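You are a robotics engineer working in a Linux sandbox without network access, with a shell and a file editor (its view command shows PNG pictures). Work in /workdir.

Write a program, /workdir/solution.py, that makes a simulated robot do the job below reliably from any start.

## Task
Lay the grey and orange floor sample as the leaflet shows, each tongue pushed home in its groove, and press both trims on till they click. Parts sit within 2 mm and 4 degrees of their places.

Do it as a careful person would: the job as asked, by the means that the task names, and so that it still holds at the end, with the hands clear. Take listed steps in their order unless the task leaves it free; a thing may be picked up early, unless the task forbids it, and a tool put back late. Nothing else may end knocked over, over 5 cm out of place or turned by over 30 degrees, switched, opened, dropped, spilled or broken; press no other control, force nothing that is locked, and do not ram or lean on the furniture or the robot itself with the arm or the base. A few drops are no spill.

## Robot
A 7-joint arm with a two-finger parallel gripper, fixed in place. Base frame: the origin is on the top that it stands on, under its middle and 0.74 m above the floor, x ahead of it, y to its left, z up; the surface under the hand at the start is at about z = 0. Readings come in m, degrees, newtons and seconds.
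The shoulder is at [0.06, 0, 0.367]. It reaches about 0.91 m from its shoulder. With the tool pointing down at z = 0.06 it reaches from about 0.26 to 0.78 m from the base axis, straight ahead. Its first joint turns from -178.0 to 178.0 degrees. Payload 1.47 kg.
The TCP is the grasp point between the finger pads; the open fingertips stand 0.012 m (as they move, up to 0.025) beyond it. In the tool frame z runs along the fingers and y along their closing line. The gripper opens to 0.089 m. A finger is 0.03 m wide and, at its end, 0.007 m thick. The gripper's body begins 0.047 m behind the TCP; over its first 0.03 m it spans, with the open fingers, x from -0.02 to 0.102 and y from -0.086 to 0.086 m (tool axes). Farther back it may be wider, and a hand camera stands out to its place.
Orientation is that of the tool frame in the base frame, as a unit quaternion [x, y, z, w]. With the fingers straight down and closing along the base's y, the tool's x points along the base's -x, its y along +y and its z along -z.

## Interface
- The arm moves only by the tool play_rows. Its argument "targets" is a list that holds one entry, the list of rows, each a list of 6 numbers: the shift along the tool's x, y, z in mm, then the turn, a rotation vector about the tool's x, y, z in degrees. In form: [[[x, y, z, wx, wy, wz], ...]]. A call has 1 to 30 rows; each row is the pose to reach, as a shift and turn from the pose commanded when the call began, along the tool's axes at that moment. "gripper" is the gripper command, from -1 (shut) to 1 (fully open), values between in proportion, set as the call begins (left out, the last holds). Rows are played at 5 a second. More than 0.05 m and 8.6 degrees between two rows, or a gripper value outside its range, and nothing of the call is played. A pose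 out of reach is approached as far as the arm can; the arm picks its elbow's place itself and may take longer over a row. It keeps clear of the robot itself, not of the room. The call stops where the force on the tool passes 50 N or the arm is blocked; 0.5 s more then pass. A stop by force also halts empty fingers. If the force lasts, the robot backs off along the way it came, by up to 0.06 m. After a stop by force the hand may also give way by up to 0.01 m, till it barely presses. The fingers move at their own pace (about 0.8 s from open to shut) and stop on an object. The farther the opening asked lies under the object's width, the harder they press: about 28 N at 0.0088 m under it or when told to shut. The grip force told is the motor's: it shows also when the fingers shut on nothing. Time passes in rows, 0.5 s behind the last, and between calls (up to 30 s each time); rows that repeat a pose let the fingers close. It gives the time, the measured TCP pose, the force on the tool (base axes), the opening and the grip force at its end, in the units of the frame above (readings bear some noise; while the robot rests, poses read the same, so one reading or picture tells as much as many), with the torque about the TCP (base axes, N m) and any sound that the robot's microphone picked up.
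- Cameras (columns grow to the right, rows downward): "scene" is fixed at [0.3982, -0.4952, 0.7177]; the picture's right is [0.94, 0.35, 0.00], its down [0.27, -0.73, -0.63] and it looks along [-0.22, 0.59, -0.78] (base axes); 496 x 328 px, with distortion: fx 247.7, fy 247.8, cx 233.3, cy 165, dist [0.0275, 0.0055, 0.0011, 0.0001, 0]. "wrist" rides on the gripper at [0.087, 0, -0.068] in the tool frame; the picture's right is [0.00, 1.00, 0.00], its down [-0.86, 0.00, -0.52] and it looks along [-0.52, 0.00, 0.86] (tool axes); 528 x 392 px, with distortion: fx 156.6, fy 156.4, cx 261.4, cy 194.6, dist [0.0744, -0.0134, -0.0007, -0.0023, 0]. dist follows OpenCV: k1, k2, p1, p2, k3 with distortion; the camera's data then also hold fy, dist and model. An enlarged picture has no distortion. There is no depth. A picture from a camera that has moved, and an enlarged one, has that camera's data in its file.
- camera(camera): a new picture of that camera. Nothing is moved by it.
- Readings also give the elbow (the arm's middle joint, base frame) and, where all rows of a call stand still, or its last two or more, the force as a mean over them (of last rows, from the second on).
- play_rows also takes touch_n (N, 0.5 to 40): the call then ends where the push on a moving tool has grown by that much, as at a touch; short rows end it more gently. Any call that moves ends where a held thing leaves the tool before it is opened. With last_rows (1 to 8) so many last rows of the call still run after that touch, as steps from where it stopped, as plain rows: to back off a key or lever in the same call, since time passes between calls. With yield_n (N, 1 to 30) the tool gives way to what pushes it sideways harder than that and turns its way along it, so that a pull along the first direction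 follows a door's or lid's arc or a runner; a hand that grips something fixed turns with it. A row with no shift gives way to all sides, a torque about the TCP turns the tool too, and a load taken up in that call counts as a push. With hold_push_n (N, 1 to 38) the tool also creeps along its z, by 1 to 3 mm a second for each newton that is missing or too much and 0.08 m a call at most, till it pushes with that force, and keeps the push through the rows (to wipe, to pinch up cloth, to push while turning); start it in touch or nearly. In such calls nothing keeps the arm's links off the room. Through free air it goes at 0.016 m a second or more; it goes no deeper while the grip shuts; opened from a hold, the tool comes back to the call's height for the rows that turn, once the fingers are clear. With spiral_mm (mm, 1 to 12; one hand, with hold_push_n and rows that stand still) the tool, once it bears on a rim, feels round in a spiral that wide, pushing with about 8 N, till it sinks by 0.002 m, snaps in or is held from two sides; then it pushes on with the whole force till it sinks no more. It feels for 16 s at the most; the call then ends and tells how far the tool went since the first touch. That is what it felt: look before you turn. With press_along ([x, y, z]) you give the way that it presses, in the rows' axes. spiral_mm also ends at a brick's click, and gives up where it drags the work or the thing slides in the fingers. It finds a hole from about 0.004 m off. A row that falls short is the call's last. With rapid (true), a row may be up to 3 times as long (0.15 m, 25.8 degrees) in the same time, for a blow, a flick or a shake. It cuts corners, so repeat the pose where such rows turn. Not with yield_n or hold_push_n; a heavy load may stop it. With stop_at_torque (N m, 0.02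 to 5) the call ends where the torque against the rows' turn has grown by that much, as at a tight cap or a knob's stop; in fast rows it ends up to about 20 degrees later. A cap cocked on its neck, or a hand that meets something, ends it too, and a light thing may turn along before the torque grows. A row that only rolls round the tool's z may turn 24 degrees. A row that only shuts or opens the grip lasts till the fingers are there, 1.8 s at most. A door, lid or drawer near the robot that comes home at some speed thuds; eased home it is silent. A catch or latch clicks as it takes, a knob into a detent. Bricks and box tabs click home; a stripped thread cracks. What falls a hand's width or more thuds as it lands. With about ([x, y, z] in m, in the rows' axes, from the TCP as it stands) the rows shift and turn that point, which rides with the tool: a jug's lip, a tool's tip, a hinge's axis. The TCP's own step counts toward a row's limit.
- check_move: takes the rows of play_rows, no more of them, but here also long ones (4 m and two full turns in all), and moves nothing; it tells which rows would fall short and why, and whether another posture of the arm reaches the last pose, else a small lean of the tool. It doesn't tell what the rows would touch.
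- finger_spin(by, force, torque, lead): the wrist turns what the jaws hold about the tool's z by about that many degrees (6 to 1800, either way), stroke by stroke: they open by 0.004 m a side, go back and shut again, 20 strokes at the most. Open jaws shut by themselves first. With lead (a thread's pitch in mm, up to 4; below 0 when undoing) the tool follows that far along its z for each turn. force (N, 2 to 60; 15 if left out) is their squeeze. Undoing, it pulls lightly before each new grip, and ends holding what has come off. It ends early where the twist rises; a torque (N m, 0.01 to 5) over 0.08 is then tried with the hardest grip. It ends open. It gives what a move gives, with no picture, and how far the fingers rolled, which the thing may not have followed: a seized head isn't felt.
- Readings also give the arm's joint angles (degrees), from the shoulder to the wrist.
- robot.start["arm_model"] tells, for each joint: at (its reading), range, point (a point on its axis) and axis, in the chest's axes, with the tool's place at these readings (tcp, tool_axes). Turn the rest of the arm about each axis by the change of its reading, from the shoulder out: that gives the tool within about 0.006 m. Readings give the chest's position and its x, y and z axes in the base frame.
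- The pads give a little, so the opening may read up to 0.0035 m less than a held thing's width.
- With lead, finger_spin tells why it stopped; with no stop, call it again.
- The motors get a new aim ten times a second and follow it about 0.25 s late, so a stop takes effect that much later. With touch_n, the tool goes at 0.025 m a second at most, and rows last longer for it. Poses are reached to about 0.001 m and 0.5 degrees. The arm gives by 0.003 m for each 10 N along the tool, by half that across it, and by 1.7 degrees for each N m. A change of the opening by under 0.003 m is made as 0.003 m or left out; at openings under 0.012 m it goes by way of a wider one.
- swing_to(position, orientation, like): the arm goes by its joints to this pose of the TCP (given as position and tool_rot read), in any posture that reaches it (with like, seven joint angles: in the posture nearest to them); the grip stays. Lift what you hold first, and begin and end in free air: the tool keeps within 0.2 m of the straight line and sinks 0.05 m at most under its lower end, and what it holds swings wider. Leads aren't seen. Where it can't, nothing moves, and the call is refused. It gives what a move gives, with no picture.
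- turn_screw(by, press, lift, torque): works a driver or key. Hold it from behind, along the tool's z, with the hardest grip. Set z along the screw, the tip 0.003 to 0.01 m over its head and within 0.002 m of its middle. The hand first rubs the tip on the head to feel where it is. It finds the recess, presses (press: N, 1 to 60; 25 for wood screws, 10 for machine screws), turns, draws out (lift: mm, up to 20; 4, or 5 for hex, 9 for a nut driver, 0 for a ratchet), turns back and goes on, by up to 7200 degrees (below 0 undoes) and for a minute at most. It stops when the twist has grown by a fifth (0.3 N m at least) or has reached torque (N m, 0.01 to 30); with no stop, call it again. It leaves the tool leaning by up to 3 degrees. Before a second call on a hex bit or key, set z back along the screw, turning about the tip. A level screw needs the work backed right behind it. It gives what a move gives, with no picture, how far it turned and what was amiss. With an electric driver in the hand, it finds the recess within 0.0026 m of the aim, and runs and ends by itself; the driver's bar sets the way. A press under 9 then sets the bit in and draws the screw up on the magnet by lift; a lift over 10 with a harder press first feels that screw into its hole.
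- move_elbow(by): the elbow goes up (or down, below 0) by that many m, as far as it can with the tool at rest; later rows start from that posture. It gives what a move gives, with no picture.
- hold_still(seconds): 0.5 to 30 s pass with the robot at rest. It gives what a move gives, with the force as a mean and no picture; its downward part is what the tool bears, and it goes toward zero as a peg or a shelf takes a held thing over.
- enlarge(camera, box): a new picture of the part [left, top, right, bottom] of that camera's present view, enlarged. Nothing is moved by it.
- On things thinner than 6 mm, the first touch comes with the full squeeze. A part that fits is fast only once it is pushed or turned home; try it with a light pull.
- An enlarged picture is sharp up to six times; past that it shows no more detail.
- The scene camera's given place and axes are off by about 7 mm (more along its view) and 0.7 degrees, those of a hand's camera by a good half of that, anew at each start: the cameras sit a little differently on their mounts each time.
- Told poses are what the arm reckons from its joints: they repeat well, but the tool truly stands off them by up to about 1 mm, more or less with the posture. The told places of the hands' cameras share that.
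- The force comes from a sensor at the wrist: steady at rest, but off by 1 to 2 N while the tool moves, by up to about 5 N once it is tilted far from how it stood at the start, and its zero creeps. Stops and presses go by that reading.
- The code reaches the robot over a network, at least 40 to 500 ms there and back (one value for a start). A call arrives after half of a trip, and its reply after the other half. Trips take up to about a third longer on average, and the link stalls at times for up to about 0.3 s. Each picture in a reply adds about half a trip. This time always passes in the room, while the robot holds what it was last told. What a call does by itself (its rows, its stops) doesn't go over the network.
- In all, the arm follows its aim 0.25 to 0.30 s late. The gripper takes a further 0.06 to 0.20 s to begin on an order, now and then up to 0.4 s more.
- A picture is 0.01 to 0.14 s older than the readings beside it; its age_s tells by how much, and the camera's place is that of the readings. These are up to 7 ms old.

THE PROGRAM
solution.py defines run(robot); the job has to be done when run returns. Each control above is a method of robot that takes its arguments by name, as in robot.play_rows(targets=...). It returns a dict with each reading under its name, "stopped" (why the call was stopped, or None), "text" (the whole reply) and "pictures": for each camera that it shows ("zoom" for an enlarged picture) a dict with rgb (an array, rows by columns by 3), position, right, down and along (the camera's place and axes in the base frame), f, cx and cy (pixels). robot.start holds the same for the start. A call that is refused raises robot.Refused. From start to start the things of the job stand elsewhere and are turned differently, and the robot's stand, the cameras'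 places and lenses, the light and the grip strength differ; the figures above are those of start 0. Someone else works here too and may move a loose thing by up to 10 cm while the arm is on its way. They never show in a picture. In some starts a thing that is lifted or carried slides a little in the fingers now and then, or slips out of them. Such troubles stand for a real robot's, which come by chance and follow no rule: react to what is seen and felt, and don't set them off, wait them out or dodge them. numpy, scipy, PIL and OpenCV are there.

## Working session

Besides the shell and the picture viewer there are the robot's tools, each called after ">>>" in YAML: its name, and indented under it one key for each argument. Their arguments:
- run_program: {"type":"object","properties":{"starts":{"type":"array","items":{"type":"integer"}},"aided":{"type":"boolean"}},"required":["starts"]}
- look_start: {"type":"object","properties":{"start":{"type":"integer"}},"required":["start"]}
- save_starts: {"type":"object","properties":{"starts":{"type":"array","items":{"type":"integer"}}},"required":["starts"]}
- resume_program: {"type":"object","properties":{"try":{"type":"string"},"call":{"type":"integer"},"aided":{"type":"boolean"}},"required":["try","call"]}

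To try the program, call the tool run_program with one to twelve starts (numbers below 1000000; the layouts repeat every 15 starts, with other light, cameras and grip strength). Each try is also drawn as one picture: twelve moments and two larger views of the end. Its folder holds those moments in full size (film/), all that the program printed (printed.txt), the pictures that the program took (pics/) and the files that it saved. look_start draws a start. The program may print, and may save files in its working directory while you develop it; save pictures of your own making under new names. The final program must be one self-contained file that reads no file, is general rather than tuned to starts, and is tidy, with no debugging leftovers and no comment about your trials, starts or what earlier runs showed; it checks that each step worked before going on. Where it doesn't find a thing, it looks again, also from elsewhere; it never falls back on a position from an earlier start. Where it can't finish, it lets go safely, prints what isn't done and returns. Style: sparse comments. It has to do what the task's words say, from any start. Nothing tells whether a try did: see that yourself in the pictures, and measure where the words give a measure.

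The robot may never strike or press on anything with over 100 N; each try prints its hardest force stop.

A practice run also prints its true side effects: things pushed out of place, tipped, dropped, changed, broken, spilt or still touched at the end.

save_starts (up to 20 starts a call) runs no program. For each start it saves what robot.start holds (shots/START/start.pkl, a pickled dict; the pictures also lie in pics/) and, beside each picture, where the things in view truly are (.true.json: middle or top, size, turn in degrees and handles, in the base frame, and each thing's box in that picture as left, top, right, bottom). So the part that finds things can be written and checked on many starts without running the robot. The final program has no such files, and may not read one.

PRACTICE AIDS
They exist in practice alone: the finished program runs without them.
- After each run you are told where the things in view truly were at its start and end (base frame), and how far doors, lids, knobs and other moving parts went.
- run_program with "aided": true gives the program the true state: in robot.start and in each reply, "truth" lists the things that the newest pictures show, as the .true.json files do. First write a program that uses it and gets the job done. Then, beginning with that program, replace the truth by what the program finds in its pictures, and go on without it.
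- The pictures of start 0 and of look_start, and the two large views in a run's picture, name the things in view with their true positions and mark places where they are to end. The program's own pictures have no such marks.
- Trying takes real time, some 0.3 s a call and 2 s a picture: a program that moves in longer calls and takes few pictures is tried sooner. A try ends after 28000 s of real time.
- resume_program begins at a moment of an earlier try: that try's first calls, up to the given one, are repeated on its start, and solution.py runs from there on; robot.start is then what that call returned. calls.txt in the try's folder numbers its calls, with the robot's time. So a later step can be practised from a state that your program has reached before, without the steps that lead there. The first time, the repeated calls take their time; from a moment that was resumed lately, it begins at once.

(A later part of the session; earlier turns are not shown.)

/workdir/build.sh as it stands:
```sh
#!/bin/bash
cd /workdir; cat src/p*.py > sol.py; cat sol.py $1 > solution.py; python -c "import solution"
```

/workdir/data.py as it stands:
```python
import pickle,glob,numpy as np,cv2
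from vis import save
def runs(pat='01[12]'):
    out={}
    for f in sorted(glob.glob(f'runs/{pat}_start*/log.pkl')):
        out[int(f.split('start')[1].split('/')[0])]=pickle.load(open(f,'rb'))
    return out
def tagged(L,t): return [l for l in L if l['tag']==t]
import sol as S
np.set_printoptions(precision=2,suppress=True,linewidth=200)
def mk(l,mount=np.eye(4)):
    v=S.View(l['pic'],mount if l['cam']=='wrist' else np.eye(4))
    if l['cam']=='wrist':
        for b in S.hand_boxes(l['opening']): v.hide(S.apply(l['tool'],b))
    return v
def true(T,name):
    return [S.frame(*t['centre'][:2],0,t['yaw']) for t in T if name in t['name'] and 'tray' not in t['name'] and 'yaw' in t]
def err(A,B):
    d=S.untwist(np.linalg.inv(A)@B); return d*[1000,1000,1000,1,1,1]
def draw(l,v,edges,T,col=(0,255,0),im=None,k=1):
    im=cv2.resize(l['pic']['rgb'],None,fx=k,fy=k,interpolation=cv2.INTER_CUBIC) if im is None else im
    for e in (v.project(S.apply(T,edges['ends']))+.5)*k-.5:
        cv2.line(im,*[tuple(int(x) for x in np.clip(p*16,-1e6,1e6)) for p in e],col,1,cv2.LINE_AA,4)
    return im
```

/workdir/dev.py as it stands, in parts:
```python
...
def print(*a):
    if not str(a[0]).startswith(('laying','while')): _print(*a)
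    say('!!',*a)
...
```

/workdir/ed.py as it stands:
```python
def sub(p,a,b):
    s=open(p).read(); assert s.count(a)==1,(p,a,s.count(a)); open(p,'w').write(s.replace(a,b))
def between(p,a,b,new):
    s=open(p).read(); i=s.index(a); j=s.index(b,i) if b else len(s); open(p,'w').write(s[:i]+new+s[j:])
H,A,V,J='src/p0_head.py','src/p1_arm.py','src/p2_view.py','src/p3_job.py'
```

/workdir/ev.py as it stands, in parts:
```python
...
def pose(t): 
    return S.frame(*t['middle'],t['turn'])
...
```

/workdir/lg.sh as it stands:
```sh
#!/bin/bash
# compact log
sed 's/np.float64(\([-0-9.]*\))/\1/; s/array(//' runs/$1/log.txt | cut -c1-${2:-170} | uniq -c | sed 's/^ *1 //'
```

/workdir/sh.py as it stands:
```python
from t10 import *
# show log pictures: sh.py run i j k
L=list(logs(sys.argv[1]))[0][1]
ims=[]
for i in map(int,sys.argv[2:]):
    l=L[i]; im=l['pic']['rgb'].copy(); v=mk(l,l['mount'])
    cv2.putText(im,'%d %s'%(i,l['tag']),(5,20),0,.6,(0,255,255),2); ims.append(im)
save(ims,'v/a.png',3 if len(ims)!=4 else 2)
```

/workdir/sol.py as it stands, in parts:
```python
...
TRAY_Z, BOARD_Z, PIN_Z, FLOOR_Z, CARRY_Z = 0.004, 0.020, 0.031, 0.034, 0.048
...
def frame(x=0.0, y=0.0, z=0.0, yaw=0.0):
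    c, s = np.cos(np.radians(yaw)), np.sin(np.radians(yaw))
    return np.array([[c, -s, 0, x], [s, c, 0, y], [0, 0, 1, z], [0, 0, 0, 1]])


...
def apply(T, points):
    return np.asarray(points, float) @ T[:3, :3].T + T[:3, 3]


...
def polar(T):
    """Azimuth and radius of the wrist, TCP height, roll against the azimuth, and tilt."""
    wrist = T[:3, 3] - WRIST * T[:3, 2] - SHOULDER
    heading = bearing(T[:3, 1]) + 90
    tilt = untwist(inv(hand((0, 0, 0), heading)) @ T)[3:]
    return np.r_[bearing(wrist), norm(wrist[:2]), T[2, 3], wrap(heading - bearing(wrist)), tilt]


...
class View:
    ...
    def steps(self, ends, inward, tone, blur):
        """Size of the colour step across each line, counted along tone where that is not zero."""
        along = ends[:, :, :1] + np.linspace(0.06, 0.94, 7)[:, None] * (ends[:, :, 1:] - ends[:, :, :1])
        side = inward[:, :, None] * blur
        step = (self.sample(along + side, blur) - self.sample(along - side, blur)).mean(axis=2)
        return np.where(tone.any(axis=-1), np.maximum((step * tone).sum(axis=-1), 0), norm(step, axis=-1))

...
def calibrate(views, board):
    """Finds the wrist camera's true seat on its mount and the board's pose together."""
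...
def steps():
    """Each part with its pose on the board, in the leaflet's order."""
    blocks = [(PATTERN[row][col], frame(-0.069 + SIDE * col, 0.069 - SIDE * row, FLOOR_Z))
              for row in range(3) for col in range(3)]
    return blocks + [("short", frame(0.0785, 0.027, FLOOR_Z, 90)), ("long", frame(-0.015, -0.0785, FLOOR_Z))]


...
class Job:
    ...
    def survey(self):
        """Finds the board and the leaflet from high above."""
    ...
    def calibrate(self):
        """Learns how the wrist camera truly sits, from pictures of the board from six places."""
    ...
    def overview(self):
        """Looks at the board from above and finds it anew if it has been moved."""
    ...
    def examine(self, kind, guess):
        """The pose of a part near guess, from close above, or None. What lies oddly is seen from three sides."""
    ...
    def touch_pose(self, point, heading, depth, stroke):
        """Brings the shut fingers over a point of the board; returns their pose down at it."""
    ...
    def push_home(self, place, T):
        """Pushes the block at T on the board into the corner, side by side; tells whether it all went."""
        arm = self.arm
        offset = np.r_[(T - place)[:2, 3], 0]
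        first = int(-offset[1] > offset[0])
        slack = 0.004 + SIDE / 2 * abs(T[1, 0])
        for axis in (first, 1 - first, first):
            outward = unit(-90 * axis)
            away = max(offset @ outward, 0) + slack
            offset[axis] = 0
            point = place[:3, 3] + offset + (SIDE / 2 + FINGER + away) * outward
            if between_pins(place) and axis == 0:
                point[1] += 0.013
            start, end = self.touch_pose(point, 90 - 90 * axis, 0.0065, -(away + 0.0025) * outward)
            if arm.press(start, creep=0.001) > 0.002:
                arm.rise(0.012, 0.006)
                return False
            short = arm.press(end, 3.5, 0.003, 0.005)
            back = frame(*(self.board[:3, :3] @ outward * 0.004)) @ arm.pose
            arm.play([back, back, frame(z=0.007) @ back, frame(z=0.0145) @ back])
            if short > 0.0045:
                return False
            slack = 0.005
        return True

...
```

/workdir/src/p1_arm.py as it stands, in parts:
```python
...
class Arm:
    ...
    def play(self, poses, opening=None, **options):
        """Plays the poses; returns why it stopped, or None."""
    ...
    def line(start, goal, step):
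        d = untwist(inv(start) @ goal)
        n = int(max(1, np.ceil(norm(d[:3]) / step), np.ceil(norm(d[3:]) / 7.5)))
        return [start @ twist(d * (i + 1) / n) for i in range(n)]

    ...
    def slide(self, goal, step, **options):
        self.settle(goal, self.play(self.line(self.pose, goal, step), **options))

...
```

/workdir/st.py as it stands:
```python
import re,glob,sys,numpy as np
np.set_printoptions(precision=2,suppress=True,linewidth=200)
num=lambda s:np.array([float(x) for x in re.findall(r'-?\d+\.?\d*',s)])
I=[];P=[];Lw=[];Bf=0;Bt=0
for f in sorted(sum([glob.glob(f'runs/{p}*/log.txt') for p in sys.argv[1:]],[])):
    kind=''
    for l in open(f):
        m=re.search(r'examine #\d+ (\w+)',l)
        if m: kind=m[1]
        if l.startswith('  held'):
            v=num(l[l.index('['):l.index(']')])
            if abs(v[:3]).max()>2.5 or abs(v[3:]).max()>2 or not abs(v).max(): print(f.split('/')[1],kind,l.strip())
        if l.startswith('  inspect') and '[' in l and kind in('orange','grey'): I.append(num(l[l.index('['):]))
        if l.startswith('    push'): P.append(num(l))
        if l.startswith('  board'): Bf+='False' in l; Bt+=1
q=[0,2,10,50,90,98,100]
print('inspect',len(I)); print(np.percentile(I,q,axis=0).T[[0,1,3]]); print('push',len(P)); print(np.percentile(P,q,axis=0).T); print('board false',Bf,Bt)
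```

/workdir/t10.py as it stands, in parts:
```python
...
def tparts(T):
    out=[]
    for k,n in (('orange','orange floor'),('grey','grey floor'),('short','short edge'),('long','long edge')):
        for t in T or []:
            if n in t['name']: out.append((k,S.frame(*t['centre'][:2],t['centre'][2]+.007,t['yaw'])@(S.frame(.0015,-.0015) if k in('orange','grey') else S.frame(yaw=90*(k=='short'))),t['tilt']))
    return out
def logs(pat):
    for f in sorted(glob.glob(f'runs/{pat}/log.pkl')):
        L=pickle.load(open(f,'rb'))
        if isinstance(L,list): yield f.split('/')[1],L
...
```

>>> run_program:
  starts: [42,44,38,31,46,53,59,57]
  aided: true

```text
start 42: the program ran to its end; ended at 833 s after 648 calls; force stops 0; side effects: none; picture: runs/022_start42/film.png
truly, at the start (base frame, m): sample board middle [0.324, 0.279, 0.017], turned -94.0 degrees; orange floor block middle [0.239, 0.052, 0.011], turned -90.0 degrees; orange floor block middle [0.282, -0.065, 0.011], turned 5.0 degrees; grey floor block middle [0.239, 0.632, 0.011], turned -90.0 degrees; grey floor block middle [0.239, 0.532, 0.011], turned -90.0 degrees; orange floor block middle [0.332, 0.048, 0.011], turned 180.0 degrees; orange floor block middle [0.371, -0.042, 0.011], turned -25.0 degrees; grey floor block middle [0.328, 0.632, 0.011], turned 0.0 degrees; grey floor block middle [0.332, 0.532, 0.011], turned -90.0 degrees; orange floor block middle [0.425, 0.048, 0.011], turned 180.0 degrees; long edge trim middle [0.4, 0.58, 0.011], turned -90.0 degrees; short edge trim middle [0.452, 0.58, 0.011], turned 0.0 degrees; floor sample leaflet middle [0.6, 0.29, 0.133], turned -90.0 degrees; block tray middle [0.33, 0.0, 0.006], turned -90.0 degrees
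truly, at the end (base frame, m): sample board middle [0.325, 0.28, 0.017], turned -94.0 degrees; orange floor block middle [0.4, 0.346, 0.027], turned -94.0 degrees; orange floor block middle [0.396, 0.292, 0.027], turned -94.0 degrees; grey floor block middle [0.346, 0.349, 0.027], turned -94.0 degrees; grey floor block middle [0.289, 0.299, 0.027], turned -94.0 degrees; orange floor block middle [0.343, 0.295, 0.027], turned -94.0 degrees; orange floor block middle [0.339, 0.241, 0.027], turned -94.0 degrees; grey floor block middle [0.393, 0.238, 0.027], turned -94.0 degrees; grey floor block middle [0.292, 0.353, 0.027], turned -94.0 degrees; orange floor block middle [0.285, 0.245, 0.027], turned -94.0 degrees; long edge trim middle [0.247, 0.3, 0.027], turned -94.0 degrees; short edge trim middle [0.346, 0.199, 0.027], turned -94.0 degrees; floor sample leaflet middle [0.6, 0.29, 0.133], turned -90.0 degrees; block tray middle [0.33, 0.0, 0.006], turned -90.0 degrees; trim tray middle [0.33, 0.58, 0.006], turned -90.0 degrees
The floor sample is laid and both trims have clicked on.
cpu 42

start 44: the program ran to its end; ended at 1673 s after 1302 calls; force stops 0; side effects: none; picture: runs/022_start44/film.png
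truly, at the start (base frame, m): sample board middle [0.327, -0.251, 0.017], turned 88.0 degrees; orange floor block middle [0.102, -0.239, 0.011], turned 180.0 degrees; orange floor block middle [0.002, -0.235, 0.011], turned -90.0 degrees; grey floor block middle [0.687, -0.226, 0.011], turned 179.0 degrees; grey floor block middle [0.587, -0.225, 0.011], turned 179.0 degrees; orange floor block middle [0.098, -0.332, 0.011], turned 90.0 degrees; orange floor block middle [0.01, -0.445, 0.011], turned 60.0 degrees; grey floor block middle [0.7, -0.304, 0.011], turned 12.0 degrees; grey floor block middle [0.585, -0.318, 0.011], turned 179.0 degrees; orange floor block middle [0.098, -0.425, 0.011], turned 90.0 degrees; long edge trim middle [0.633, -0.387, 0.011], turned 179.0 degrees; short edge trim middle [0.632, -0.439, 0.011], turned -91.0 degrees; floor sample leaflet middle [0.34, -0.6, 0.133], turned 180.0 degrees; block tray middle [0.05, -0.33, 0.006], turned 180.0 degrees; trim tray middle [0.634, -0.317, 0.006], turned 179.0 degrees
truly, at the end (base frame, m): sample board middle [0.327, -0.251, 0.017], turned 88.0 degrees; orange floor block middle [0.254, -0.32, 0.027], turned 88.0 degrees; orange floor block middle [0.256, -0.266, 0.027], turned 88.0 degrees; grey floor block middle [0.308, -0.321, 0.027], turned 88.0 degrees; grey floor block middle [0.587, -0.225, 0.011], turned 179.0 degrees; orange floor block middle [0.31, -0.267, 0.027], turned 88.0 degrees; orange floor block middle [0.01, -0.445, 0.011], turned 60.0 degrees; grey floor block middle [0.257, -0.212, 0.027], turned 88.0 degrees; grey floor block middle [0.364, -0.323, 0.027], turned 88.0 degrees; orange floor block middle [0.312, -0.213, 0.027], turned 88.0 degrees; long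 edge trim middle [0.633, -0.387, 0.011], turned 179.0 degrees; short edge trim middle [0.632, -0.439, 0.011], turned -91.0 degrees; floor sample leaflet middle [0.34, -0.6, 0.133], turned 180.0 degrees; trim tray middle [0.634, -0.317, 0.006], turned 179.0 degrees
Stopped: laying the grey block failed 9 times. Not done: grey block, grey block, orange block, short trim, long trim.
cpu 94

start 38: the program ran to its end; ended at 1058 s after 643 calls; force stops 0; side effects: none; picture: runs/022_start38/film.png
truly, at the start (base frame, m): sample board middle [0.339, -0.245, 0.017], turned 168.0 degrees; orange floor block middle [0.102, -0.189, 0.011], turned 180.0 degrees; orange floor block middle [0.002, -0.185, 0.011], turned -90.0 degrees; grey floor block middle [0.689, -0.18, 0.011], turned 178.0 degrees; grey floor block middle [0.589, -0.177, 0.011], turned 178.0 degrees; orange floor block middle [0.098, -0.282, 0.011], turned 90.0 degrees; orange floor block middle [0.01, -0.349, 0.011], turned 167.0 degrees; grey floor block middle [0.662, -0.261, 0.011], turned -169.0 degrees; grey floor block middle [0.586, -0.27, 0.011], turned 178.0 degrees; orange floor block middle [0.098, -0.375, 0.011], turned 90.0 degrees; long edge trim middle [0.632, -0.34, 0.011], turned 178.0 degrees; short edge trim middle [0.63, -0.392, 0.011], turned -92.0 degrees; trim tray middle [0.634, -0.27, 0.006], turned 178.0 degrees; floor sample leaflet middle [0.34, -0.55, 0.133], turned 180.0 degrees
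truly, at the end (base frame, m): sample board middle [0.339, -0.245, 0.017], turned 168.0 degrees; orange floor block middle [0.394, -0.33, 0.027], turned 168.0 degrees; orange floor block middle [0.341, -0.318, 0.027], turned 168.0 degrees; grey floor block middle [0.405, -0.277, 0.027], turned 168.0 degrees; grey floor block middle [0.364, -0.213, 0.027], turned 168.0 degrees; orange floor block middle [0.352, -0.265, 0.027], turned 168.0 degrees; orange floor block middle [0.299, -0.254, 0.027], turned 168.0 degrees; grey floor block middle [0.288, -0.307, 0.027], turned 168.0 degrees; grey floor block middle [0.417, -0.224, 0.027], turned 168.0 degrees; orange floor block middle [0.311, -0.201, 0.027], turned 168.0 degrees; long edge trim middle [0.371, -0.171, 0.027], turned 168.0 degrees; short edge trim middle [0.257, -0.255, 0.027], turned 168.0 degrees; floor sample leaflet middle [0.34, -0.55, 0.133], turned 180.0 degrees; block tray middle [0.05, -0.28, 0.006], turned 180.0 degrees; trim tray middle [0.634, -0.27, 0.006], turned 178.0 degrees
The floor sample is laid and both trims have clicked on.
cpu 49

start 31: the program ran to its end; ended at 1032 s after 701 calls; force stops 0; side effects: none; picture: runs/022_start31/film.png
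truly, at the start (base frame, m): sample board middle [0.276, 0.337, 0.017], turned -80.0 degrees; orange floor block middle [0.189, 0.102, 0.011], turned -90.0 degrees; orange floor block middle [0.185, 0.002, 0.011], turned 0.0 degrees; grey floor block middle [0.189, 0.682, 0.011], turned -90.0 degrees; grey floor block middle [0.189, 0.582, 0.011], turned -90.0 degrees; orange floor block middle [0.282, 0.098, 0.011], turned 180.0 degrees; orange floor block middle [0.35, 0.004, 0.011], turned -149.0 degrees; grey floor block middle [0.286, 0.708, 0.011], turned -32.0 degrees; grey floor block middle [0.282, 0.582, 0.011], turned -90.0 degrees; orange floor block middle [0.375, 0.098, 0.011], turned 180.0 degrees; long edge trim middle [0.35, 0.63, 0.011], turned -90.0 degrees; short edge trim middle [0.402, 0.63, 0.011], turned 0.0 degrees; trim tray middle [0.28, 0.63, 0.006], turned -90.0 degrees
truly, at the end (base frame, m): sample board middle [0.276, 0.337, 0.017], turned -80.0 degrees; orange floor block middle [0.343, 0.366, 0.027], turned -80.0 degrees; orange floor block middle [0.334, 0.419, 0.027], turned -80.0 degrees; grey floor block middle [0.281, 0.41, 0.027], turned -80.0 degrees; grey floor block middle [0.236, 0.348, 0.027], turned -80.0 degrees; orange floor block middle [0.29, 0.357, 0.027], turned -80.0 degrees; orange floor block middle [0.299, 0.304, 0.027], turned -80.0 degrees; grey floor block middle [0.352, 0.312, 0.027], turned -80.0 degrees; grey floor block middle [0.228, 0.401, 0.027], turned -80.0 degrees; orange floor block middle [0.245, 0.295, 0.027], turned -80.0 degrees; long edge trim middle [0.196, 0.339, 0.027], turned -81.0 degrees; short edge trim middle [0.315, 0.264, 0.027], turned -80.0 degrees; floor sample leaflet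 middle [0.555, 0.356, 0.133], turned -91.0 degrees; block tray middle [0.28, 0.05, 0.006], turned -90.0 degrees; trim tray middle [0.28, 0.63, 0.006], turned -90.0 degrees
The floor sample is laid and both trims have clicked on.
cpu 42

start 46: the program ran to its end; ended at 1076 s after 725 calls; force stops 0; side effects: none; picture: runs/022_start46/film.png
truly, at the start (base frame, m): sample board middle [0.276, 0.337, 0.017], turned -80.0 degrees; orange floor block middle [0.189, 0.102, 0.011], turned -90.0 degrees; orange floor block middle [0.185, 0.002, 0.011], turned 0.0 degrees; grey floor block middle [0.189, 0.682, 0.011], turned -90.0 degrees; grey floor block middle [0.189, 0.582, 0.011], turned -90.0 degrees; orange floor block middle [0.282, 0.098, 0.011], turned 180.0 degrees; orange floor block middle [0.35, 0.004, 0.011], turned -149.0 degrees; grey floor block middle [0.286, 0.708, 0.011], turned -32.0 degrees; grey floor block middle [0.282, 0.582, 0.011], turned -90.0 degrees; orange floor block middle [0.375, 0.098, 0.011], turned 180.0 degrees; long edge trim middle [0.35, 0.63, 0.011], turned -90.0 degrees; short edge trim middle [0.402, 0.63, 0.011], turned 0.0 degrees; teal t-shirt middle [0.569, -0.089, 0.035], its own corners (two of the hem, then the upper outer ends) [[0.593, -0.149, 0.001], [0.546, -0.098, 0.001], [0.58, 0.017, 0.001], [0.608, -0.064, 0.001]], the middle of its top edge [0.59, -0.073, 0.077], 17% lying open; block tray middle [0.28, 0.05, 0.006], turned -90.0 degrees; floor sample leaflet middle [0.555, 0.356, 0.133], turned -91.0 degrees
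truly, at the end (base frame, m): sample board middle [0.276, 0.337, 0.017], turned -80.0 degrees; orange floor block middle [0.334, 0.419, 0.027], turned -80.0 degrees; orange floor block middle [0.343, 0.366, 0.027], turned -80.0 degrees; grey floor block middle [0.281, 0.41, 0.027], turned -80.0 degrees; grey floor block middle [0.236, 0.348, 0.027], turned -80.0 degrees; orange floor block middle [0.29, 0.357, 0.027], turned -80.0 degrees; orange floor block middle [0.299, 0.304, 0.027], turned -80.0 degrees; grey floor block middle [0.352, 0.313, 0.027], turned -80.0 degrees; grey floor block middle [0.227, 0.401, 0.027], turned -80.0 degrees; orange floor block middle [0.245, 0.295, 0.027], turned -80.0 degrees; long edge trim middle [0.196, 0.339, 0.027], turned -81.0 degrees; short edge trim middle [0.315, 0.264, 0.027], turned -80.0 degrees; floor sample leaflet middle [0.555, 0.356, 0.133], turned -91.0 degrees; block tray middle [0.28, 0.05, 0.006], turned -90.0 degrees; trim tray middle [0.28, 0.63, 0.006], turned -90.0 degrees
The floor sample is laid and both trims have clicked on.
cpu 49

start 53: the program ran to its end; ended at 1102 s after 821 calls; force stops 0; side effects: none; picture: runs/022_start53/film.png
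truly, at the start (base frame, m): sample board middle [0.339, -0.245, 0.017], turned 168.0 degrees; orange floor block middle [0.102, -0.189, 0.011], turned 180.0 degrees; orange floor block middle [0.002, -0.185, 0.011], turned -90.0 degrees; grey floor block middle [0.689, -0.18, 0.011], turned 178.0 degrees; grey floor block middle [0.589, -0.177, 0.011], turned 178.0 degrees; orange floor block middle [0.098, -0.282, 0.011], turned 90.0 degrees; orange floor block middle [0.01, -0.349, 0.011], turned 167.0 degrees; grey floor block middle [0.662, -0.261, 0.011], turned -169.0 degrees; grey floor block middle [0.586, -0.27, 0.011], turned 178.0 degrees; orange floor block middle [0.098, -0.375, 0.011], turned 90.0 degrees; long edge trim middle [0.632, -0.34, 0.011], turned 178.0 degrees; short edge trim middle [0.63, -0.392, 0.011], turned -92.0 degrees
truly, at the end (base frame, m): sample board middle [0.339, -0.245, 0.017], turned 168.0 degrees; orange floor block middle [0.394, -0.33, 0.027], turned 168.0 degrees; orange floor block middle [0.341, -0.318, 0.027], turned 168.0 degrees; grey floor block middle [0.405, -0.277, 0.027], turned 168.0 degrees; grey floor block middle [0.364, -0.212, 0.027], turned 168.0 degrees; orange floor block middle [0.352, -0.265, 0.027], turned 168.0 degrees; orange floor block middle [0.299, -0.254, 0.027], turned 168.0 degrees; grey floor block middle [0.288, -0.307, 0.027], turned 168.0 degrees; grey floor block middle [0.417, -0.224, 0.027], turned 168.0 degrees; orange floor block middle [0.311, -0.201, 0.027], turned 168.0 degrees; long edge trim middle [0.371, -0.171, 0.027], turned 168.0 degrees; short edge trim middle [0.257, -0.255, 0.027], turned 168.0 degrees; floor sample leaflet middle [0.34, -0.55, 0.133], turned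 180.0 degrees; block tray middle [0.05, -0.28, 0.006], turned 180.0 degrees; trim tray middle [0.634, -0.27, 0.006], turned 178.0 degrees
The floor sample is laid and both trims have clicked on.
cpu 53

start 59: the program ran to its end; ended at 963 s after 694 calls; force stops 0; side effects: none; picture: runs/022_start59/film.png
truly, at the start (base frame, m): sample board middle [0.327, -0.251, 0.017], turned 88.0 degrees; orange floor block middle [0.102, -0.239, 0.011], turned 180.0 degrees; orange floor block middle [0.002, -0.235, 0.011], turned -90.0 degrees; grey floor block middle [0.687, -0.226, 0.011], turned 179.0 degrees; grey floor block middle [0.587, -0.225, 0.011], turned 179.0 degrees; orange floor block middle [0.098, -0.332, 0.011], turned 90.0 degrees; orange floor block middle [0.01, -0.445, 0.011], turned 60.0 degrees; grey floor block middle [0.7, -0.304, 0.011], turned 12.0 degrees; grey floor block middle [0.585, -0.318, 0.011], turned 179.0 degrees; orange floor block middle [0.098, -0.425, 0.011], turned 90.0 degrees; long edge trim middle [0.633, -0.386, 0.011], turned 179.0 degrees; short edge trim middle [0.632, -0.438, 0.011], turned -91.0 degrees; floor sample leaflet middle [0.34, -0.6, 0.133], turned -180.0 degrees; block tray middle [0.05, -0.33, 0.006], turned 180.0 degrees; teal t-shirt middle [-0.089, -0.619, 0.035], its own corners (two of the hem, then the upper outer ends) [[-0.149, -0.643, 0.001], [-0.098, -0.596, 0.001], [0.017, -0.63, 0.001], [-0.064, -0.658, 0.001]], the middle of its top edge [-0.073, -0.64, 0.077], 17% lying open
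truly, at the end (base frame, m): sample board middle [0.327, -0.251, 0.017], turned 88.0 degrees; orange floor block middle [0.254, -0.32, 0.027], turned 88.0 degrees; orange floor block middle [0.256, -0.266, 0.027], turned 88.0 degrees; grey floor block middle [0.308, -0.321, 0.027], turned 88.0 degrees; grey floor block middle [0.364, -0.269, 0.027], turned 88.0 degrees; orange floor block middle [0.31, -0.267, 0.027], turned 88.0 degrees; orange floor block middle [0.365, -0.215, 0.027], turned 88.0 degrees; grey floor block middle [0.257, -0.212, 0.027], turned 88.0 degrees; grey floor block middle [0.362, -0.323, 0.027], turned 88.0 degrees; orange floor block middle [0.311, -0.213, 0.027], turned 88.0 degrees; long edge trim middle [0.406, -0.268, 0.027], turned 88.0 degrees; short edge trim middle [0.303, -0.171, 0.027], turned -92.0 degrees; block tray middle [0.05, -0.33, 0.006], turned -180.0 degrees; trim tray middle [0.634, -0.316, 0.006], turned 179.0 degrees; floor sample leaflet middle [0.34, -0.6, 0.133], turned -180.0 degrees
The floor sample is laid and both trims have clicked on.
cpu 43

start 57: the program ran to its end; ended at 896 s after 669 calls; force stops 0; side effects: none; picture: runs/022_start57/film.png
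truly, at the start (base frame, m): sample board middle [0.324, 0.279, 0.017], turned -94.0 degrees; orange floor block middle [0.239, 0.052, 0.011], turned -90.0 degrees; orange floor block middle [0.282, -0.065, 0.011], turned 5.0 degrees; grey floor block middle [0.239, 0.632, 0.011], turned -90.0 degrees; grey floor block middle [0.239, 0.532, 0.011], turned -90.0 degrees; orange floor block middle [0.332, 0.048, 0.011], turned 180.0 degrees; orange floor block middle [0.371, -0.042, 0.011], turned -25.0 degrees; grey floor block middle [0.328, 0.632, 0.011], turned 0.0 degrees; grey floor block middle [0.332, 0.532, 0.011], turned -90.0 degrees; orange floor block middle [0.425, 0.048, 0.011], turned 180.0 degrees; long edge trim middle [0.4, 0.58, 0.011], turned -90.0 degrees; short edge trim middle [0.452, 0.58, 0.011], turned 0.0 degrees; trim tray middle [0.33, 0.58, 0.006], turned -90.0 degrees; floor sample leaflet middle [0.6, 0.29, 0.133], turned -90.0 degrees
truly, at the end (base frame, m): sample board middle [0.324, 0.279, 0.017], turned -94.0 degrees; orange floor block middle [0.4, 0.346, 0.027], turned -94.0 degrees; orange floor block middle [0.396, 0.292, 0.027], turned -94.0 degrees; grey floor block middle [0.346, 0.349, 0.027], turned -94.0 degrees; grey floor block middle [0.289, 0.299, 0.027], turned -94.0 degrees; orange floor block middle [0.343, 0.295, 0.027], turned -94.0 degrees; orange floor block middle [0.339, 0.241, 0.027], turned -94.0 degrees; grey floor block middle [0.393, 0.238, 0.027], turned -94.0 degrees; grey floor block middle [0.292, 0.353, 0.027], turned -94.0 degrees; orange floor block middle [0.285, 0.245, 0.027], turned -94.0 degrees; long edge trim middle [0.247, 0.3, 0.027], turned -94.0 degrees; short edge trim middle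 [0.346, 0.199, 0.027], turned -94.0 degrees; floor sample leaflet middle [0.6, 0.29, 0.133], turned -90.0 degrees; block tray middle [0.33, 0.0, 0.006], turned -90.0 degrees; trim tray middle [0.33, 0.58, 0.006], turned -90.0 degrees
The floor sample is laid and both trims have clicked on.
cpu 49
```

```bash
cd /workdir; grep -h "!!\|STOP" runs/022_*/log.txt | cut -c1-200 | sort | uniq -c | sort -rn | head -40; ./lg.sh 022_start44 150 | sed -n '/^7 examine/,$p' | head -70
```

```text
      8 !! laying the grey block: the part is not home
      7 !! The floor sample is laid and both trims have clicked on.
      3 !! laying the orange block: the part is no longer where it was
      2 !! laying the grey block: the part is no longer where it was
      1 !! Stopped: laying the grey block failed 9 times. Not done: grey block, grey block, orange block, short trim, long trim.
```

```bash
cd /workdir && ./lg.sh 022_start44 150 | sed -n '/^5 examine/,$p' | head -90
```

```text
5 examine #53 orange ([ 100.07, -424.05,   18.  ]), 90, 0.0)
  pick #55 [-84.9    0.43   0.07  84.56   0.34   0.23   0.  ] op 57.2 shift [-1.26 -0.31 -0.4  -0.02] [ -61.   26.  -21.  136.   25.   22. -103.] 
  held #56 [ 0.18 -0.86 -0.02  0.18  0.4  -0.12] op 57.2
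  board #57 True [-0.19 -0.15  0.06  0.03] 0.61
  lower 19.7 True [0.3 0.  0.9] [ 0.32 34.5   0.34]
    feel push_home 24.4 z 51.1 [0.3 0.  1.3] 
    feel push_home 19.7 z 51.3 [ 0.1 -0.2  1.5] 
    feel push_home 13.4 z 51.2 [-0.1 -0.1  1.8] 
    feel push_home 13.0 z 51.3 [0.  0.1 1.7] 
    push 13.0 0.1
  board #58 True [-0.52  0.19 -0.06  0.01] 0.58
  inspect #59 [ 9.5  -8.09  0.   -0.64]
    push 3.8 0.5
    feel push_home 7.3 z 51.1 [0.1 0.3 1.3] 
    feel push_home 4.1 z 51.3 [0.6 0.1 1.4] 
    push 4.1 0.6
    feel push_home 6.5 z 51.2 [-0.2  0.   2.2] 
    feel push_home 6.3 z 51.2 [0.4 0.1 1.5] 
    push 6.3 0.4
  board #60 True [ 0.13  0.04  0.03 -0.  ] 0.58
  inspect #61 [ 3.86  0.22  0.   -0.31]
    feel push_home 4.9 z 51.2 [0.1 0.3 1.1] 
    push 3.7 0.4
    push 2.5 1.0
    push 3.5 1.5
  board #62 True [-0.2  -0.04 -0.01  0.  ] 0.57
  inspect #63 [-0.12 -0.06  0.    0.01]
6 examine #64 grey ([ 584.64, -317.46,   18.  ]), 179, 0.0)
!! laying the grey block: the part is no longer where it was
  scan #67 ['s0.77', 'l0.77', 'g0.60', 'g0.54', 'o0.73']
6 examine #68 grey ([ 656.04, -285.84,   18.  ]), 175, 0.0)
  pick #70 [-25.58   0.66   0.07  20.65  -0.23  -0.1    0.  ] op 57.6 shift [ 0.39 -0.13 -0.05 -0.07] [-22.  58.  -5.  72.   6.  50. -23.] 
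  held #71 [-0.49 -0.68 -0.07 -0.24 -0.1   0.09] op 57.6
  board #72 False [0. 0. 0. 0.] 0.23
  board #73 True [ 0.34  0.16  0.01 -0.03] 0.51
  held #74 [-0.1  -0.2   0.35 -0.13  0.03 -0.06] op 57.6
  lower 19.6 True [ 0.2 -0.2  1.1] [  0.46 -47.6   -0.24]
    feel push_home 11.8 z 51.3 [-0.3  0.6  2. ] 
    push 2.6 1.0
    feel push_home 7.1 z 51.5 [-0.5  0.3  3.8] 
    feel push_home 5.5 z 51.4 [-0.4 -0.4  3.9] 
    feel push_home 4.9 z 51.4 [-0.6  1.1  3.7] 
    push 4.9 1.3
  board #75 True [ 0.12  0.01 -0.08  0.03] 0.54
  inspect #76 [ 3.01 -3.63  0.    0.13]
    feel push_home 6.7 z 51.6 [-0.4  0.1  1.6] 
    push 2.6 0.9
    feel push_home 5.9 z 51.6 [-0.2 -0.1  1.3] 
    feel push_home 5.4 z 51.7 [ 0.1 -0.2  1.3] 
    push 5.4 0.2
  board #77 True [-0.74 -0.29 -0.11  0.02] 0.54
  inspect #78 [ 2.39 -3.18  0.   -0.23]
    feel push_home 9.2 z 51.5 [-0.2  0.1  1.1] 
    push 9.2 0.2
  board #79 True [ 0.74  0.26  0.08 -0.01] 0.54
  inspect #80 [ 3.68 -2.66  0.    0.06]
    feel push_home 5.6 z 51.6 [0.  0.3 1.2] 
    feel push_home 5.7 z 51.6 [0.2 0.  1.3] 
    push 5.7 0.2
  board #81 True [-0.7  -0.3  -0.18 -0.  ] 0.56
  inspect #82 [ 2.89 -4.11  0.   -0.09]
!! laying the grey block: the part is not home
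  scan #83 ['g0.79', 'g0.38', 'g0.36', 's0.77', 'l0.77', 'g0.54', 'o0.73']
6 examine #86 grey ([ 368.66, -319.23,   34.  ]), 88, 0.0)
    feel push_home 7.5 z 51.4 [-0.9  0.1  4.2] 
    feel push_home 7.3 z 51.4 [-0.8  1.1  4.8] 
    push 7.3 1.4
  board #87 True [-0.22  0.49  0.05  0.01] 0.57
  inspect #88 [ 2.95 -4.43  0.    0.23]
    feel push_home 4.0 z 51.7 [-0.3  0.9  4. ] 
    push 2.8 0.9
    feel push_home 4.0 z 51.6 [0.4 1.3 1.4] 
    push 4.0 1.0
    push 2.7 3.3
  board #89 True [ 0.4   0.18  0.23 -0.03] 0.54
  inspect #90 [2.09 0.34 0.   0.01]
    feel push_home 6.6 z 51.3 [-0.2  0.3  1.7] 
    feel push_home 6.3 z 51.4 [-0.1  0.2  1.2] 
    push 6.3 0.2
  board #91 True [-0.12 -0.37 -0.2   0.05] 0.53
  inspect #92 [-0.28  0.05  0.   -0.01]
    push 2.6 0.5
    feel push_home 5.5 z 51.6 [-0.5  0.   3.4] 
    feel push_home 5.4 z 51.5 [-1.   0.9  4.5] 
    push 5.4 1.3
  board #93 True [ 0.07  0.38 -0.04 -0.02] 0.54
  inspect #94 [ 3.66 -3.06  0.    0.03]
!! laying the grey block: the part is not home
    unwind [-43.  -1.   2. 107.   0.  74.  -0.]
  scan #95 ['g0.78', 'g0.56', 'g0.38', 'g0.34', 's0.77', 'l0.77', 'o0.73']
```

```bash
cd /workdir && cat > t32.py <<'E'
from t10 import *
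L=list(logs(sys.argv[1]))[0][1]
for i in map(int,sys.argv[2:]):
    l=L[i]; B=l['board']; place=S.steps()[len(l['laid'])][1]
    print(i,l['tag'],[ (np.round((np.linalg.inv(B)@Q-place)[:3,3]*1000,1),t) for k,Q,t in tparts(l['truth']) if np.linalg.norm((np.linalg.inv(B)@Q-place)[:2,3])<.03])
E
python t32.py 022_start44 59 61 63 76 78 80 82 88 90 92 94; python sh.py 022_start44 59 76 88 90 92 94;  ./lg.sh 022_start44 150 | head -42 | grep -v "board #\|held"
```

```text
59 inspect [(array([11. , -7. ,  0.8]), 0)]
61 inspect [(array([5.6, 0.8, 0.8]), 0)]
63 inspect [(array([1.8, 0.8, 0.8]), 0)]
76 inspect [(array([ 4. , -2.6,  0.9]), 0)]
78 inspect [(array([ 4.7, -1.3,  1. ]), 0)]
80 inspect [(array([ 4. , -1.5,  0.9]), 0)]
82 inspect [(array([ 5.7, -2.2,  1.1]), 0)]
88 inspect [(array([ 5. , -3.7,  1. ]), 0)]
90 inspect [(array([3.4, 1. , 0.8]), 0)]
92 inspect [(array([2.5, 1.4, 1. ]), 0)]
94 inspect [(array([ 4.5, -1.9,  1. ]), 0)]
survey #5 [ 330.4  -250.97] 88.1 leaflet [ 338.16 -601.99] 179.4
calib #11 [-0.16 -0.86 -3.08  0.12  0.17 -0.05] [ 327.93 -252.59] 88.21
  scan #12 ['o0.73', 'o0.73', 'o0.73', 'o0.69', 'o0.68']
0 examine #13 orange ([ 100.1 , -238.28,   18.  ]), -180, 0.0)
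  pick #15 [-80.57   0.24   0.07  -9.27   0.16   0.32   0.  ] op 57.6 shift [ 0.73  0.34 -0.57 -0.05] [-54.   5. -18. 172.  27.   3. -10.] 
  lower 19.8 True [-0.3  0.5  1.1] [   0.36 -126.49    0.23]
      9     nofollow touch_pose  joint 7 at its end (1 is at the shoulder); s
    feel push_home 4.1 z 51.3 [-0.2  0.   0.4] 
    push 2.8 1.0
    feel push_home 7.7 z 51.3 [0.  0.4 1.1] 
    push 2.3 3.8
    push 2.5 0.8
  inspect #19 [ 0.08 -0.09  0.   -0.04]
1 examine #20 orange ([  -1.02, -239.  ,   18.  ]), -90, 0.0)
  pick #22 [-104.07    0.24    0.07  -75.82    0.11   -0.11   -0.  ] op 57.6 shift [-1.11  0.74 -0.61  0.12] [-124.    4.   15.  173.  -17.    3.   87
  lower 19.5 True [ 0.2 -0.1  1.8] [ 0.32 48.41  0.01]
    feel push_home 4.2 z 51.4 [0.3 0.3 1.5] 
    push 3.9 0.9
    push 1.9 2.5
    feel push_home 4.1 z 51.7 [0.3 0.5 1.2] 
    feel push_home 4.1 z 51.7 [0.1 0.8 1.3] 
    push 4.1 0.8
    unwind [-64.  -1.  18. 108.  -0.  73.   0.]
  inspect #26 [ 0.47 -0.07  0.   -0.42]
  scan #27 ['l0.73', 's0.73', 'g0.60', 'g0.58', 'g0.54', 'g0.53', 'o0.73', 'o0.69', 'o0.68']
2 examine #28 grey ([ 702.79, -306.88,   18.  ]), 12, 0.0)
  pick #30 [-22.67   0.69   0.07 -55.61  -0.11   9.85  -0.01] op 57.6 shift [-0.4   0.59  0.24 -0.04] [-19.  64.  -8.  62.  -2.  49.  57.] 
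  lower 19.6 True [0.1 0.  0.3] [ 0.25 47.07 10.21]
    feel push_home 4.1 z 52.2 [0.  0.5 1.3] 
    feel push_home 4.0 z 52.2 [-0.3  0.9  1.4] 
    push 4.0 0.9
    push 2.3 3.5
    push 3.8 0.6
```

View /workdir/v/a.png

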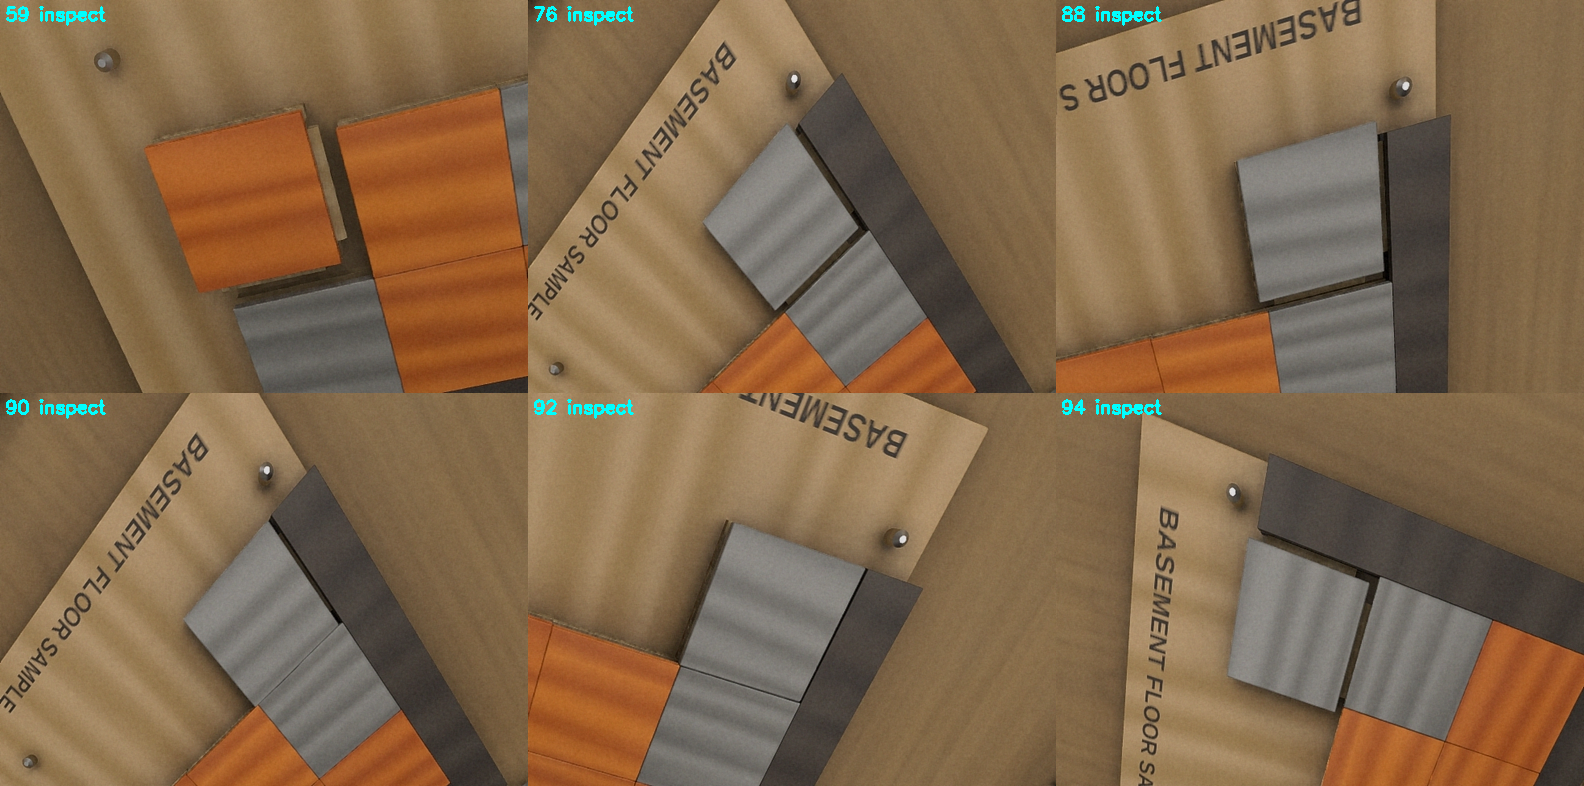

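```bash
cd /workdir && cat > exp1.py <<'E'

def run(robot):
    np.set_printoptions(precision=2,suppress=True,linewidth=200)
    j=Job(robot); j.survey(); j.calibrate(); arm=j.arm; j.overview()
    for d in (0.0,0.006,0.007,0.0075,0.008,0.009,0.010,0.011,0.012,0.014):
        start,_=j.touch_pose(np.array([-0.096+d,0.0,FLOOR_Z]),90,0.012,np.zeros(3))
        f0=np.array(robot.hold_still(seconds=.5)['wrist_force'])
        t=arm.play(arm.line(arm.pose,start,0.0005),touch_n=2)
        f=np.array(robot.hold_still(seconds=.5)['wrist_force'])-f0
        p=apply(inv(j.board),arm.pose[:3,3])
        print(d*1000,bool(t),'depth',round((FLOOR_Z-p[2]+0.0242)*1000,1),'x',round((p[0]+.096)*1000,1),j.board[:3,:3].T@f,polar(arm.pose)[5].round())
        arm.slide(frame(z=0.067-arm.pose[2,3])@arm.pose,.005)
E
./build.sh exp1.py
```

```text
(no output)
```

>>> run_program:
  starts: [44]
  aided: true

```text
start 44: the program ran to its end; ended at 176 s after 129 calls; force stops 0; side effects: none; picture: runs/023_start44/film.png
truly, at the start (base frame, m): sample board middle [0.327, -0.251, 0.017], turned 88.0 degrees; orange floor block middle [0.102, -0.239, 0.011], turned 180.0 degrees; orange floor block middle [0.002, -0.235, 0.011], turned -90.0 degrees; grey floor block middle [0.687, -0.226, 0.011], turned 179.0 degrees; grey floor block middle [0.587, -0.225, 0.011], turned 179.0 degrees; orange floor block middle [0.098, -0.332, 0.011], turned 90.0 degrees; orange floor block middle [0.01, -0.445, 0.011], turned 60.0 degrees; grey floor block middle [0.7, -0.304, 0.011], turned 12.0 degrees; grey floor block middle [0.585, -0.318, 0.011], turned 179.0 degrees; orange floor block middle [0.098, -0.425, 0.011], turned 90.0 degrees; long edge trim middle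 [0.633, -0.387, 0.011], turned 179.0 degrees; short edge trim middle [0.632, -0.439, 0.011], turned -91.0 degrees; floor sample leaflet middle [0.34, -0.6, 0.133], turned 180.0 degrees; block tray middle [0.05, -0.33, 0.006], turned 180.0 degrees; trim tray middle [0.634, -0.317, 0.006], turned 179.0 degrees
truly, at the end (base frame, m): sample board middle [0.327, -0.251, 0.017], turned 88.0 degrees; orange floor block middle [0.102, -0.239, 0.011], turned 180.0 degrees; orange floor block middle [0.002, -0.235, 0.011], turned -90.0 degrees; grey floor block middle [0.687, -0.226, 0.011], turned 179.0 degrees; grey floor block middle [0.587, -0.225, 0.011], turned 179.0 degrees; orange floor block middle [0.098, -0.332, 0.011], turned 90.0 degrees; orange floor block middle [0.01, -0.445, 0.011], turned 60.0 degrees; grey floor block middle [0.7, -0.304, 0.011], turned 12.0 degrees; grey floor block middle [0.585, -0.318, 0.011], turned 179.0 degrees; orange floor block middle [0.098, -0.425, 0.011], turned 90.0 degrees; long edge trim middle [0.633, -0.387, 0.011], turned 179.0 degrees; short edge trim middle [0.632, -0.439, 0.011], turned -91.0 degrees; floor sample leaflet middle [0.34, -0.6, 0.133], turned 180.0 degrees; block tray middle [0.05, -0.33, 0.006], turned 180.0 degrees; trim tray middle [0.634, -0.317, 0.006], turned 179.0 degrees
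0.0 True depth -1.4 x -0.5 [ 0.5  -0.08  0.5 ] 0.0
6.0 True depth -0.6 x 5.9 [ 0.19  0.21 -0.4 ] 0.0
7.0 True depth 5.8 x 7.3 [ 1.41 -0.36  0.2 ] 0.0
7.5 True depth 6.6 x 7.7 [-0.3  -0.11  0.1 ] -0.0
8.0 True depth 6.4 x 8.1 [ 0.  -0.1  0.3] 0.0
9.0 True depth 6.5 x 8.9 [-0.3  -0.11  0.  ] -0.0
10.0 True depth 6.4 x 9.0 [-0.2  -0.01  0.  ] -0.0
11.0 True depth 6.5 x 11.3 [ 0.1 -0.1  0.3] 0.0
12.0 True depth 6.3 x 11.4 [0.  0.  0.4] -0.0
14.0 False depth 11.3 x 13.7 [ 0.21 -0.19 -0.1 ] 0.0
```

```bash
cd /workdir && python - <<'E'
from ed import *
sub(J,"90 - 90 * axis, 0.0065, ","90 - 90 * axis, 0.0045, ")
sub(J,"frame(z=0.007) @ back, frame(z=0.0145) @ back","frame(z=0.006) @ back, frame(z=0.0125) @ back")
E
./build.sh dev.py; python st.py 022; grep -h "heard\|STOP" runs/022_start{42,38}/log.txt; for s in 42 38 31 46 53 59 57; do echo $s $(grep -c "feel push" runs/022_start$s/log.txt) $(grep -c inspect runs/022_start$s/log.txt) $(grep -c "examine.*None" runs/022_start$s/log.txt) $(grep -c nofollow runs/022_start$s/log.txt) $(grep -c unwind runs/022_start$s/log.txt); done
```

```text
022_start46 orange held #27 [-1.55  0.83  2.64 -0.31  3.78  0.13] op 57.8
022_start46 orange held #29 [ 1.54 -1.01 -2.79  0.11 -1.78 -0.18] op 57.8
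022_start53 orange held #27 [-1.55  1.01 -3.58  0.21  0.81 -0.31] op 54.0
022_start53 orange held #49 [-0.5  -0.35 -2.71 -0.69 -0.15  0.7 ] op 57.3
022_start53 grey held #74 [ 0.91 -1.16 -6.38  0.02 -1.69  0.13] op 54.0
022_start53 short held #96 [ 0.4  -0.06 -2.6   0.03  0.1   0.03] op 23.9
022_start53 long held #103 [-0.76 -0.53 -4.07  0.    0.93 -0.1 ] op 23.9
022_start59 orange held #82 [-0.12  0.15 -2.37 -0.42  2.77  0.29] op 57.2
022_start59 short held #88 [ 0.57 -0.08 -2.78  0.03  0.15  0.05] op 24.0
inspect 110
[[-0.52 -0.34 -0.06  0.32  3.3   4.55  9.5 ]
 [-8.09 -4.03 -2.93 -0.09  0.49  0.63  0.71]
 [-0.76 -0.42 -0.24  0.    0.21  0.44  0.71]]
push 286
[[ 0.1   0.9   1.2   2.1   5.3   8.1  13.  ]
 [ 0.1   0.17  0.5   1.5   3.2   3.8   4.1 ]]
board false 8 224
    heard snap z 57.9 [ 0.2 -1.   1.4]
    heard None z 59.9 [ 0.3 -0.7  1.3]
    heard None z 57.7 [ 0.1 -0.9  1.4]
    heard snap z 57.9 [ 0.6 -1.4  0.7]
    heard None z 57.9 [ 0.7 -0.4  1.1]
    heard None z 57.6 [-0.1 -2.1  1.3]
    heard snap z 58.5 [-1.7  1.2  2.5]
    heard None z 58.2 [-0.9  1.3  2.5]
    heard None z 58.3 [-1.4  1.9  4. ]
    heard snap z 58.5 [-1.3  1.1  1.6]
    heard None z 58.4 [-1.4  1.2  2.2]
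    heard None z 58.5 [-2.   1.3  1.4]
42 0 11 0 3 1
38 3 11 0 0 0
31 4 12 0 6 2
46 0 11 0 39 2
53 10 17 0 0 1
59 1 11 0 9 0
57 3 11 0 7 0
```

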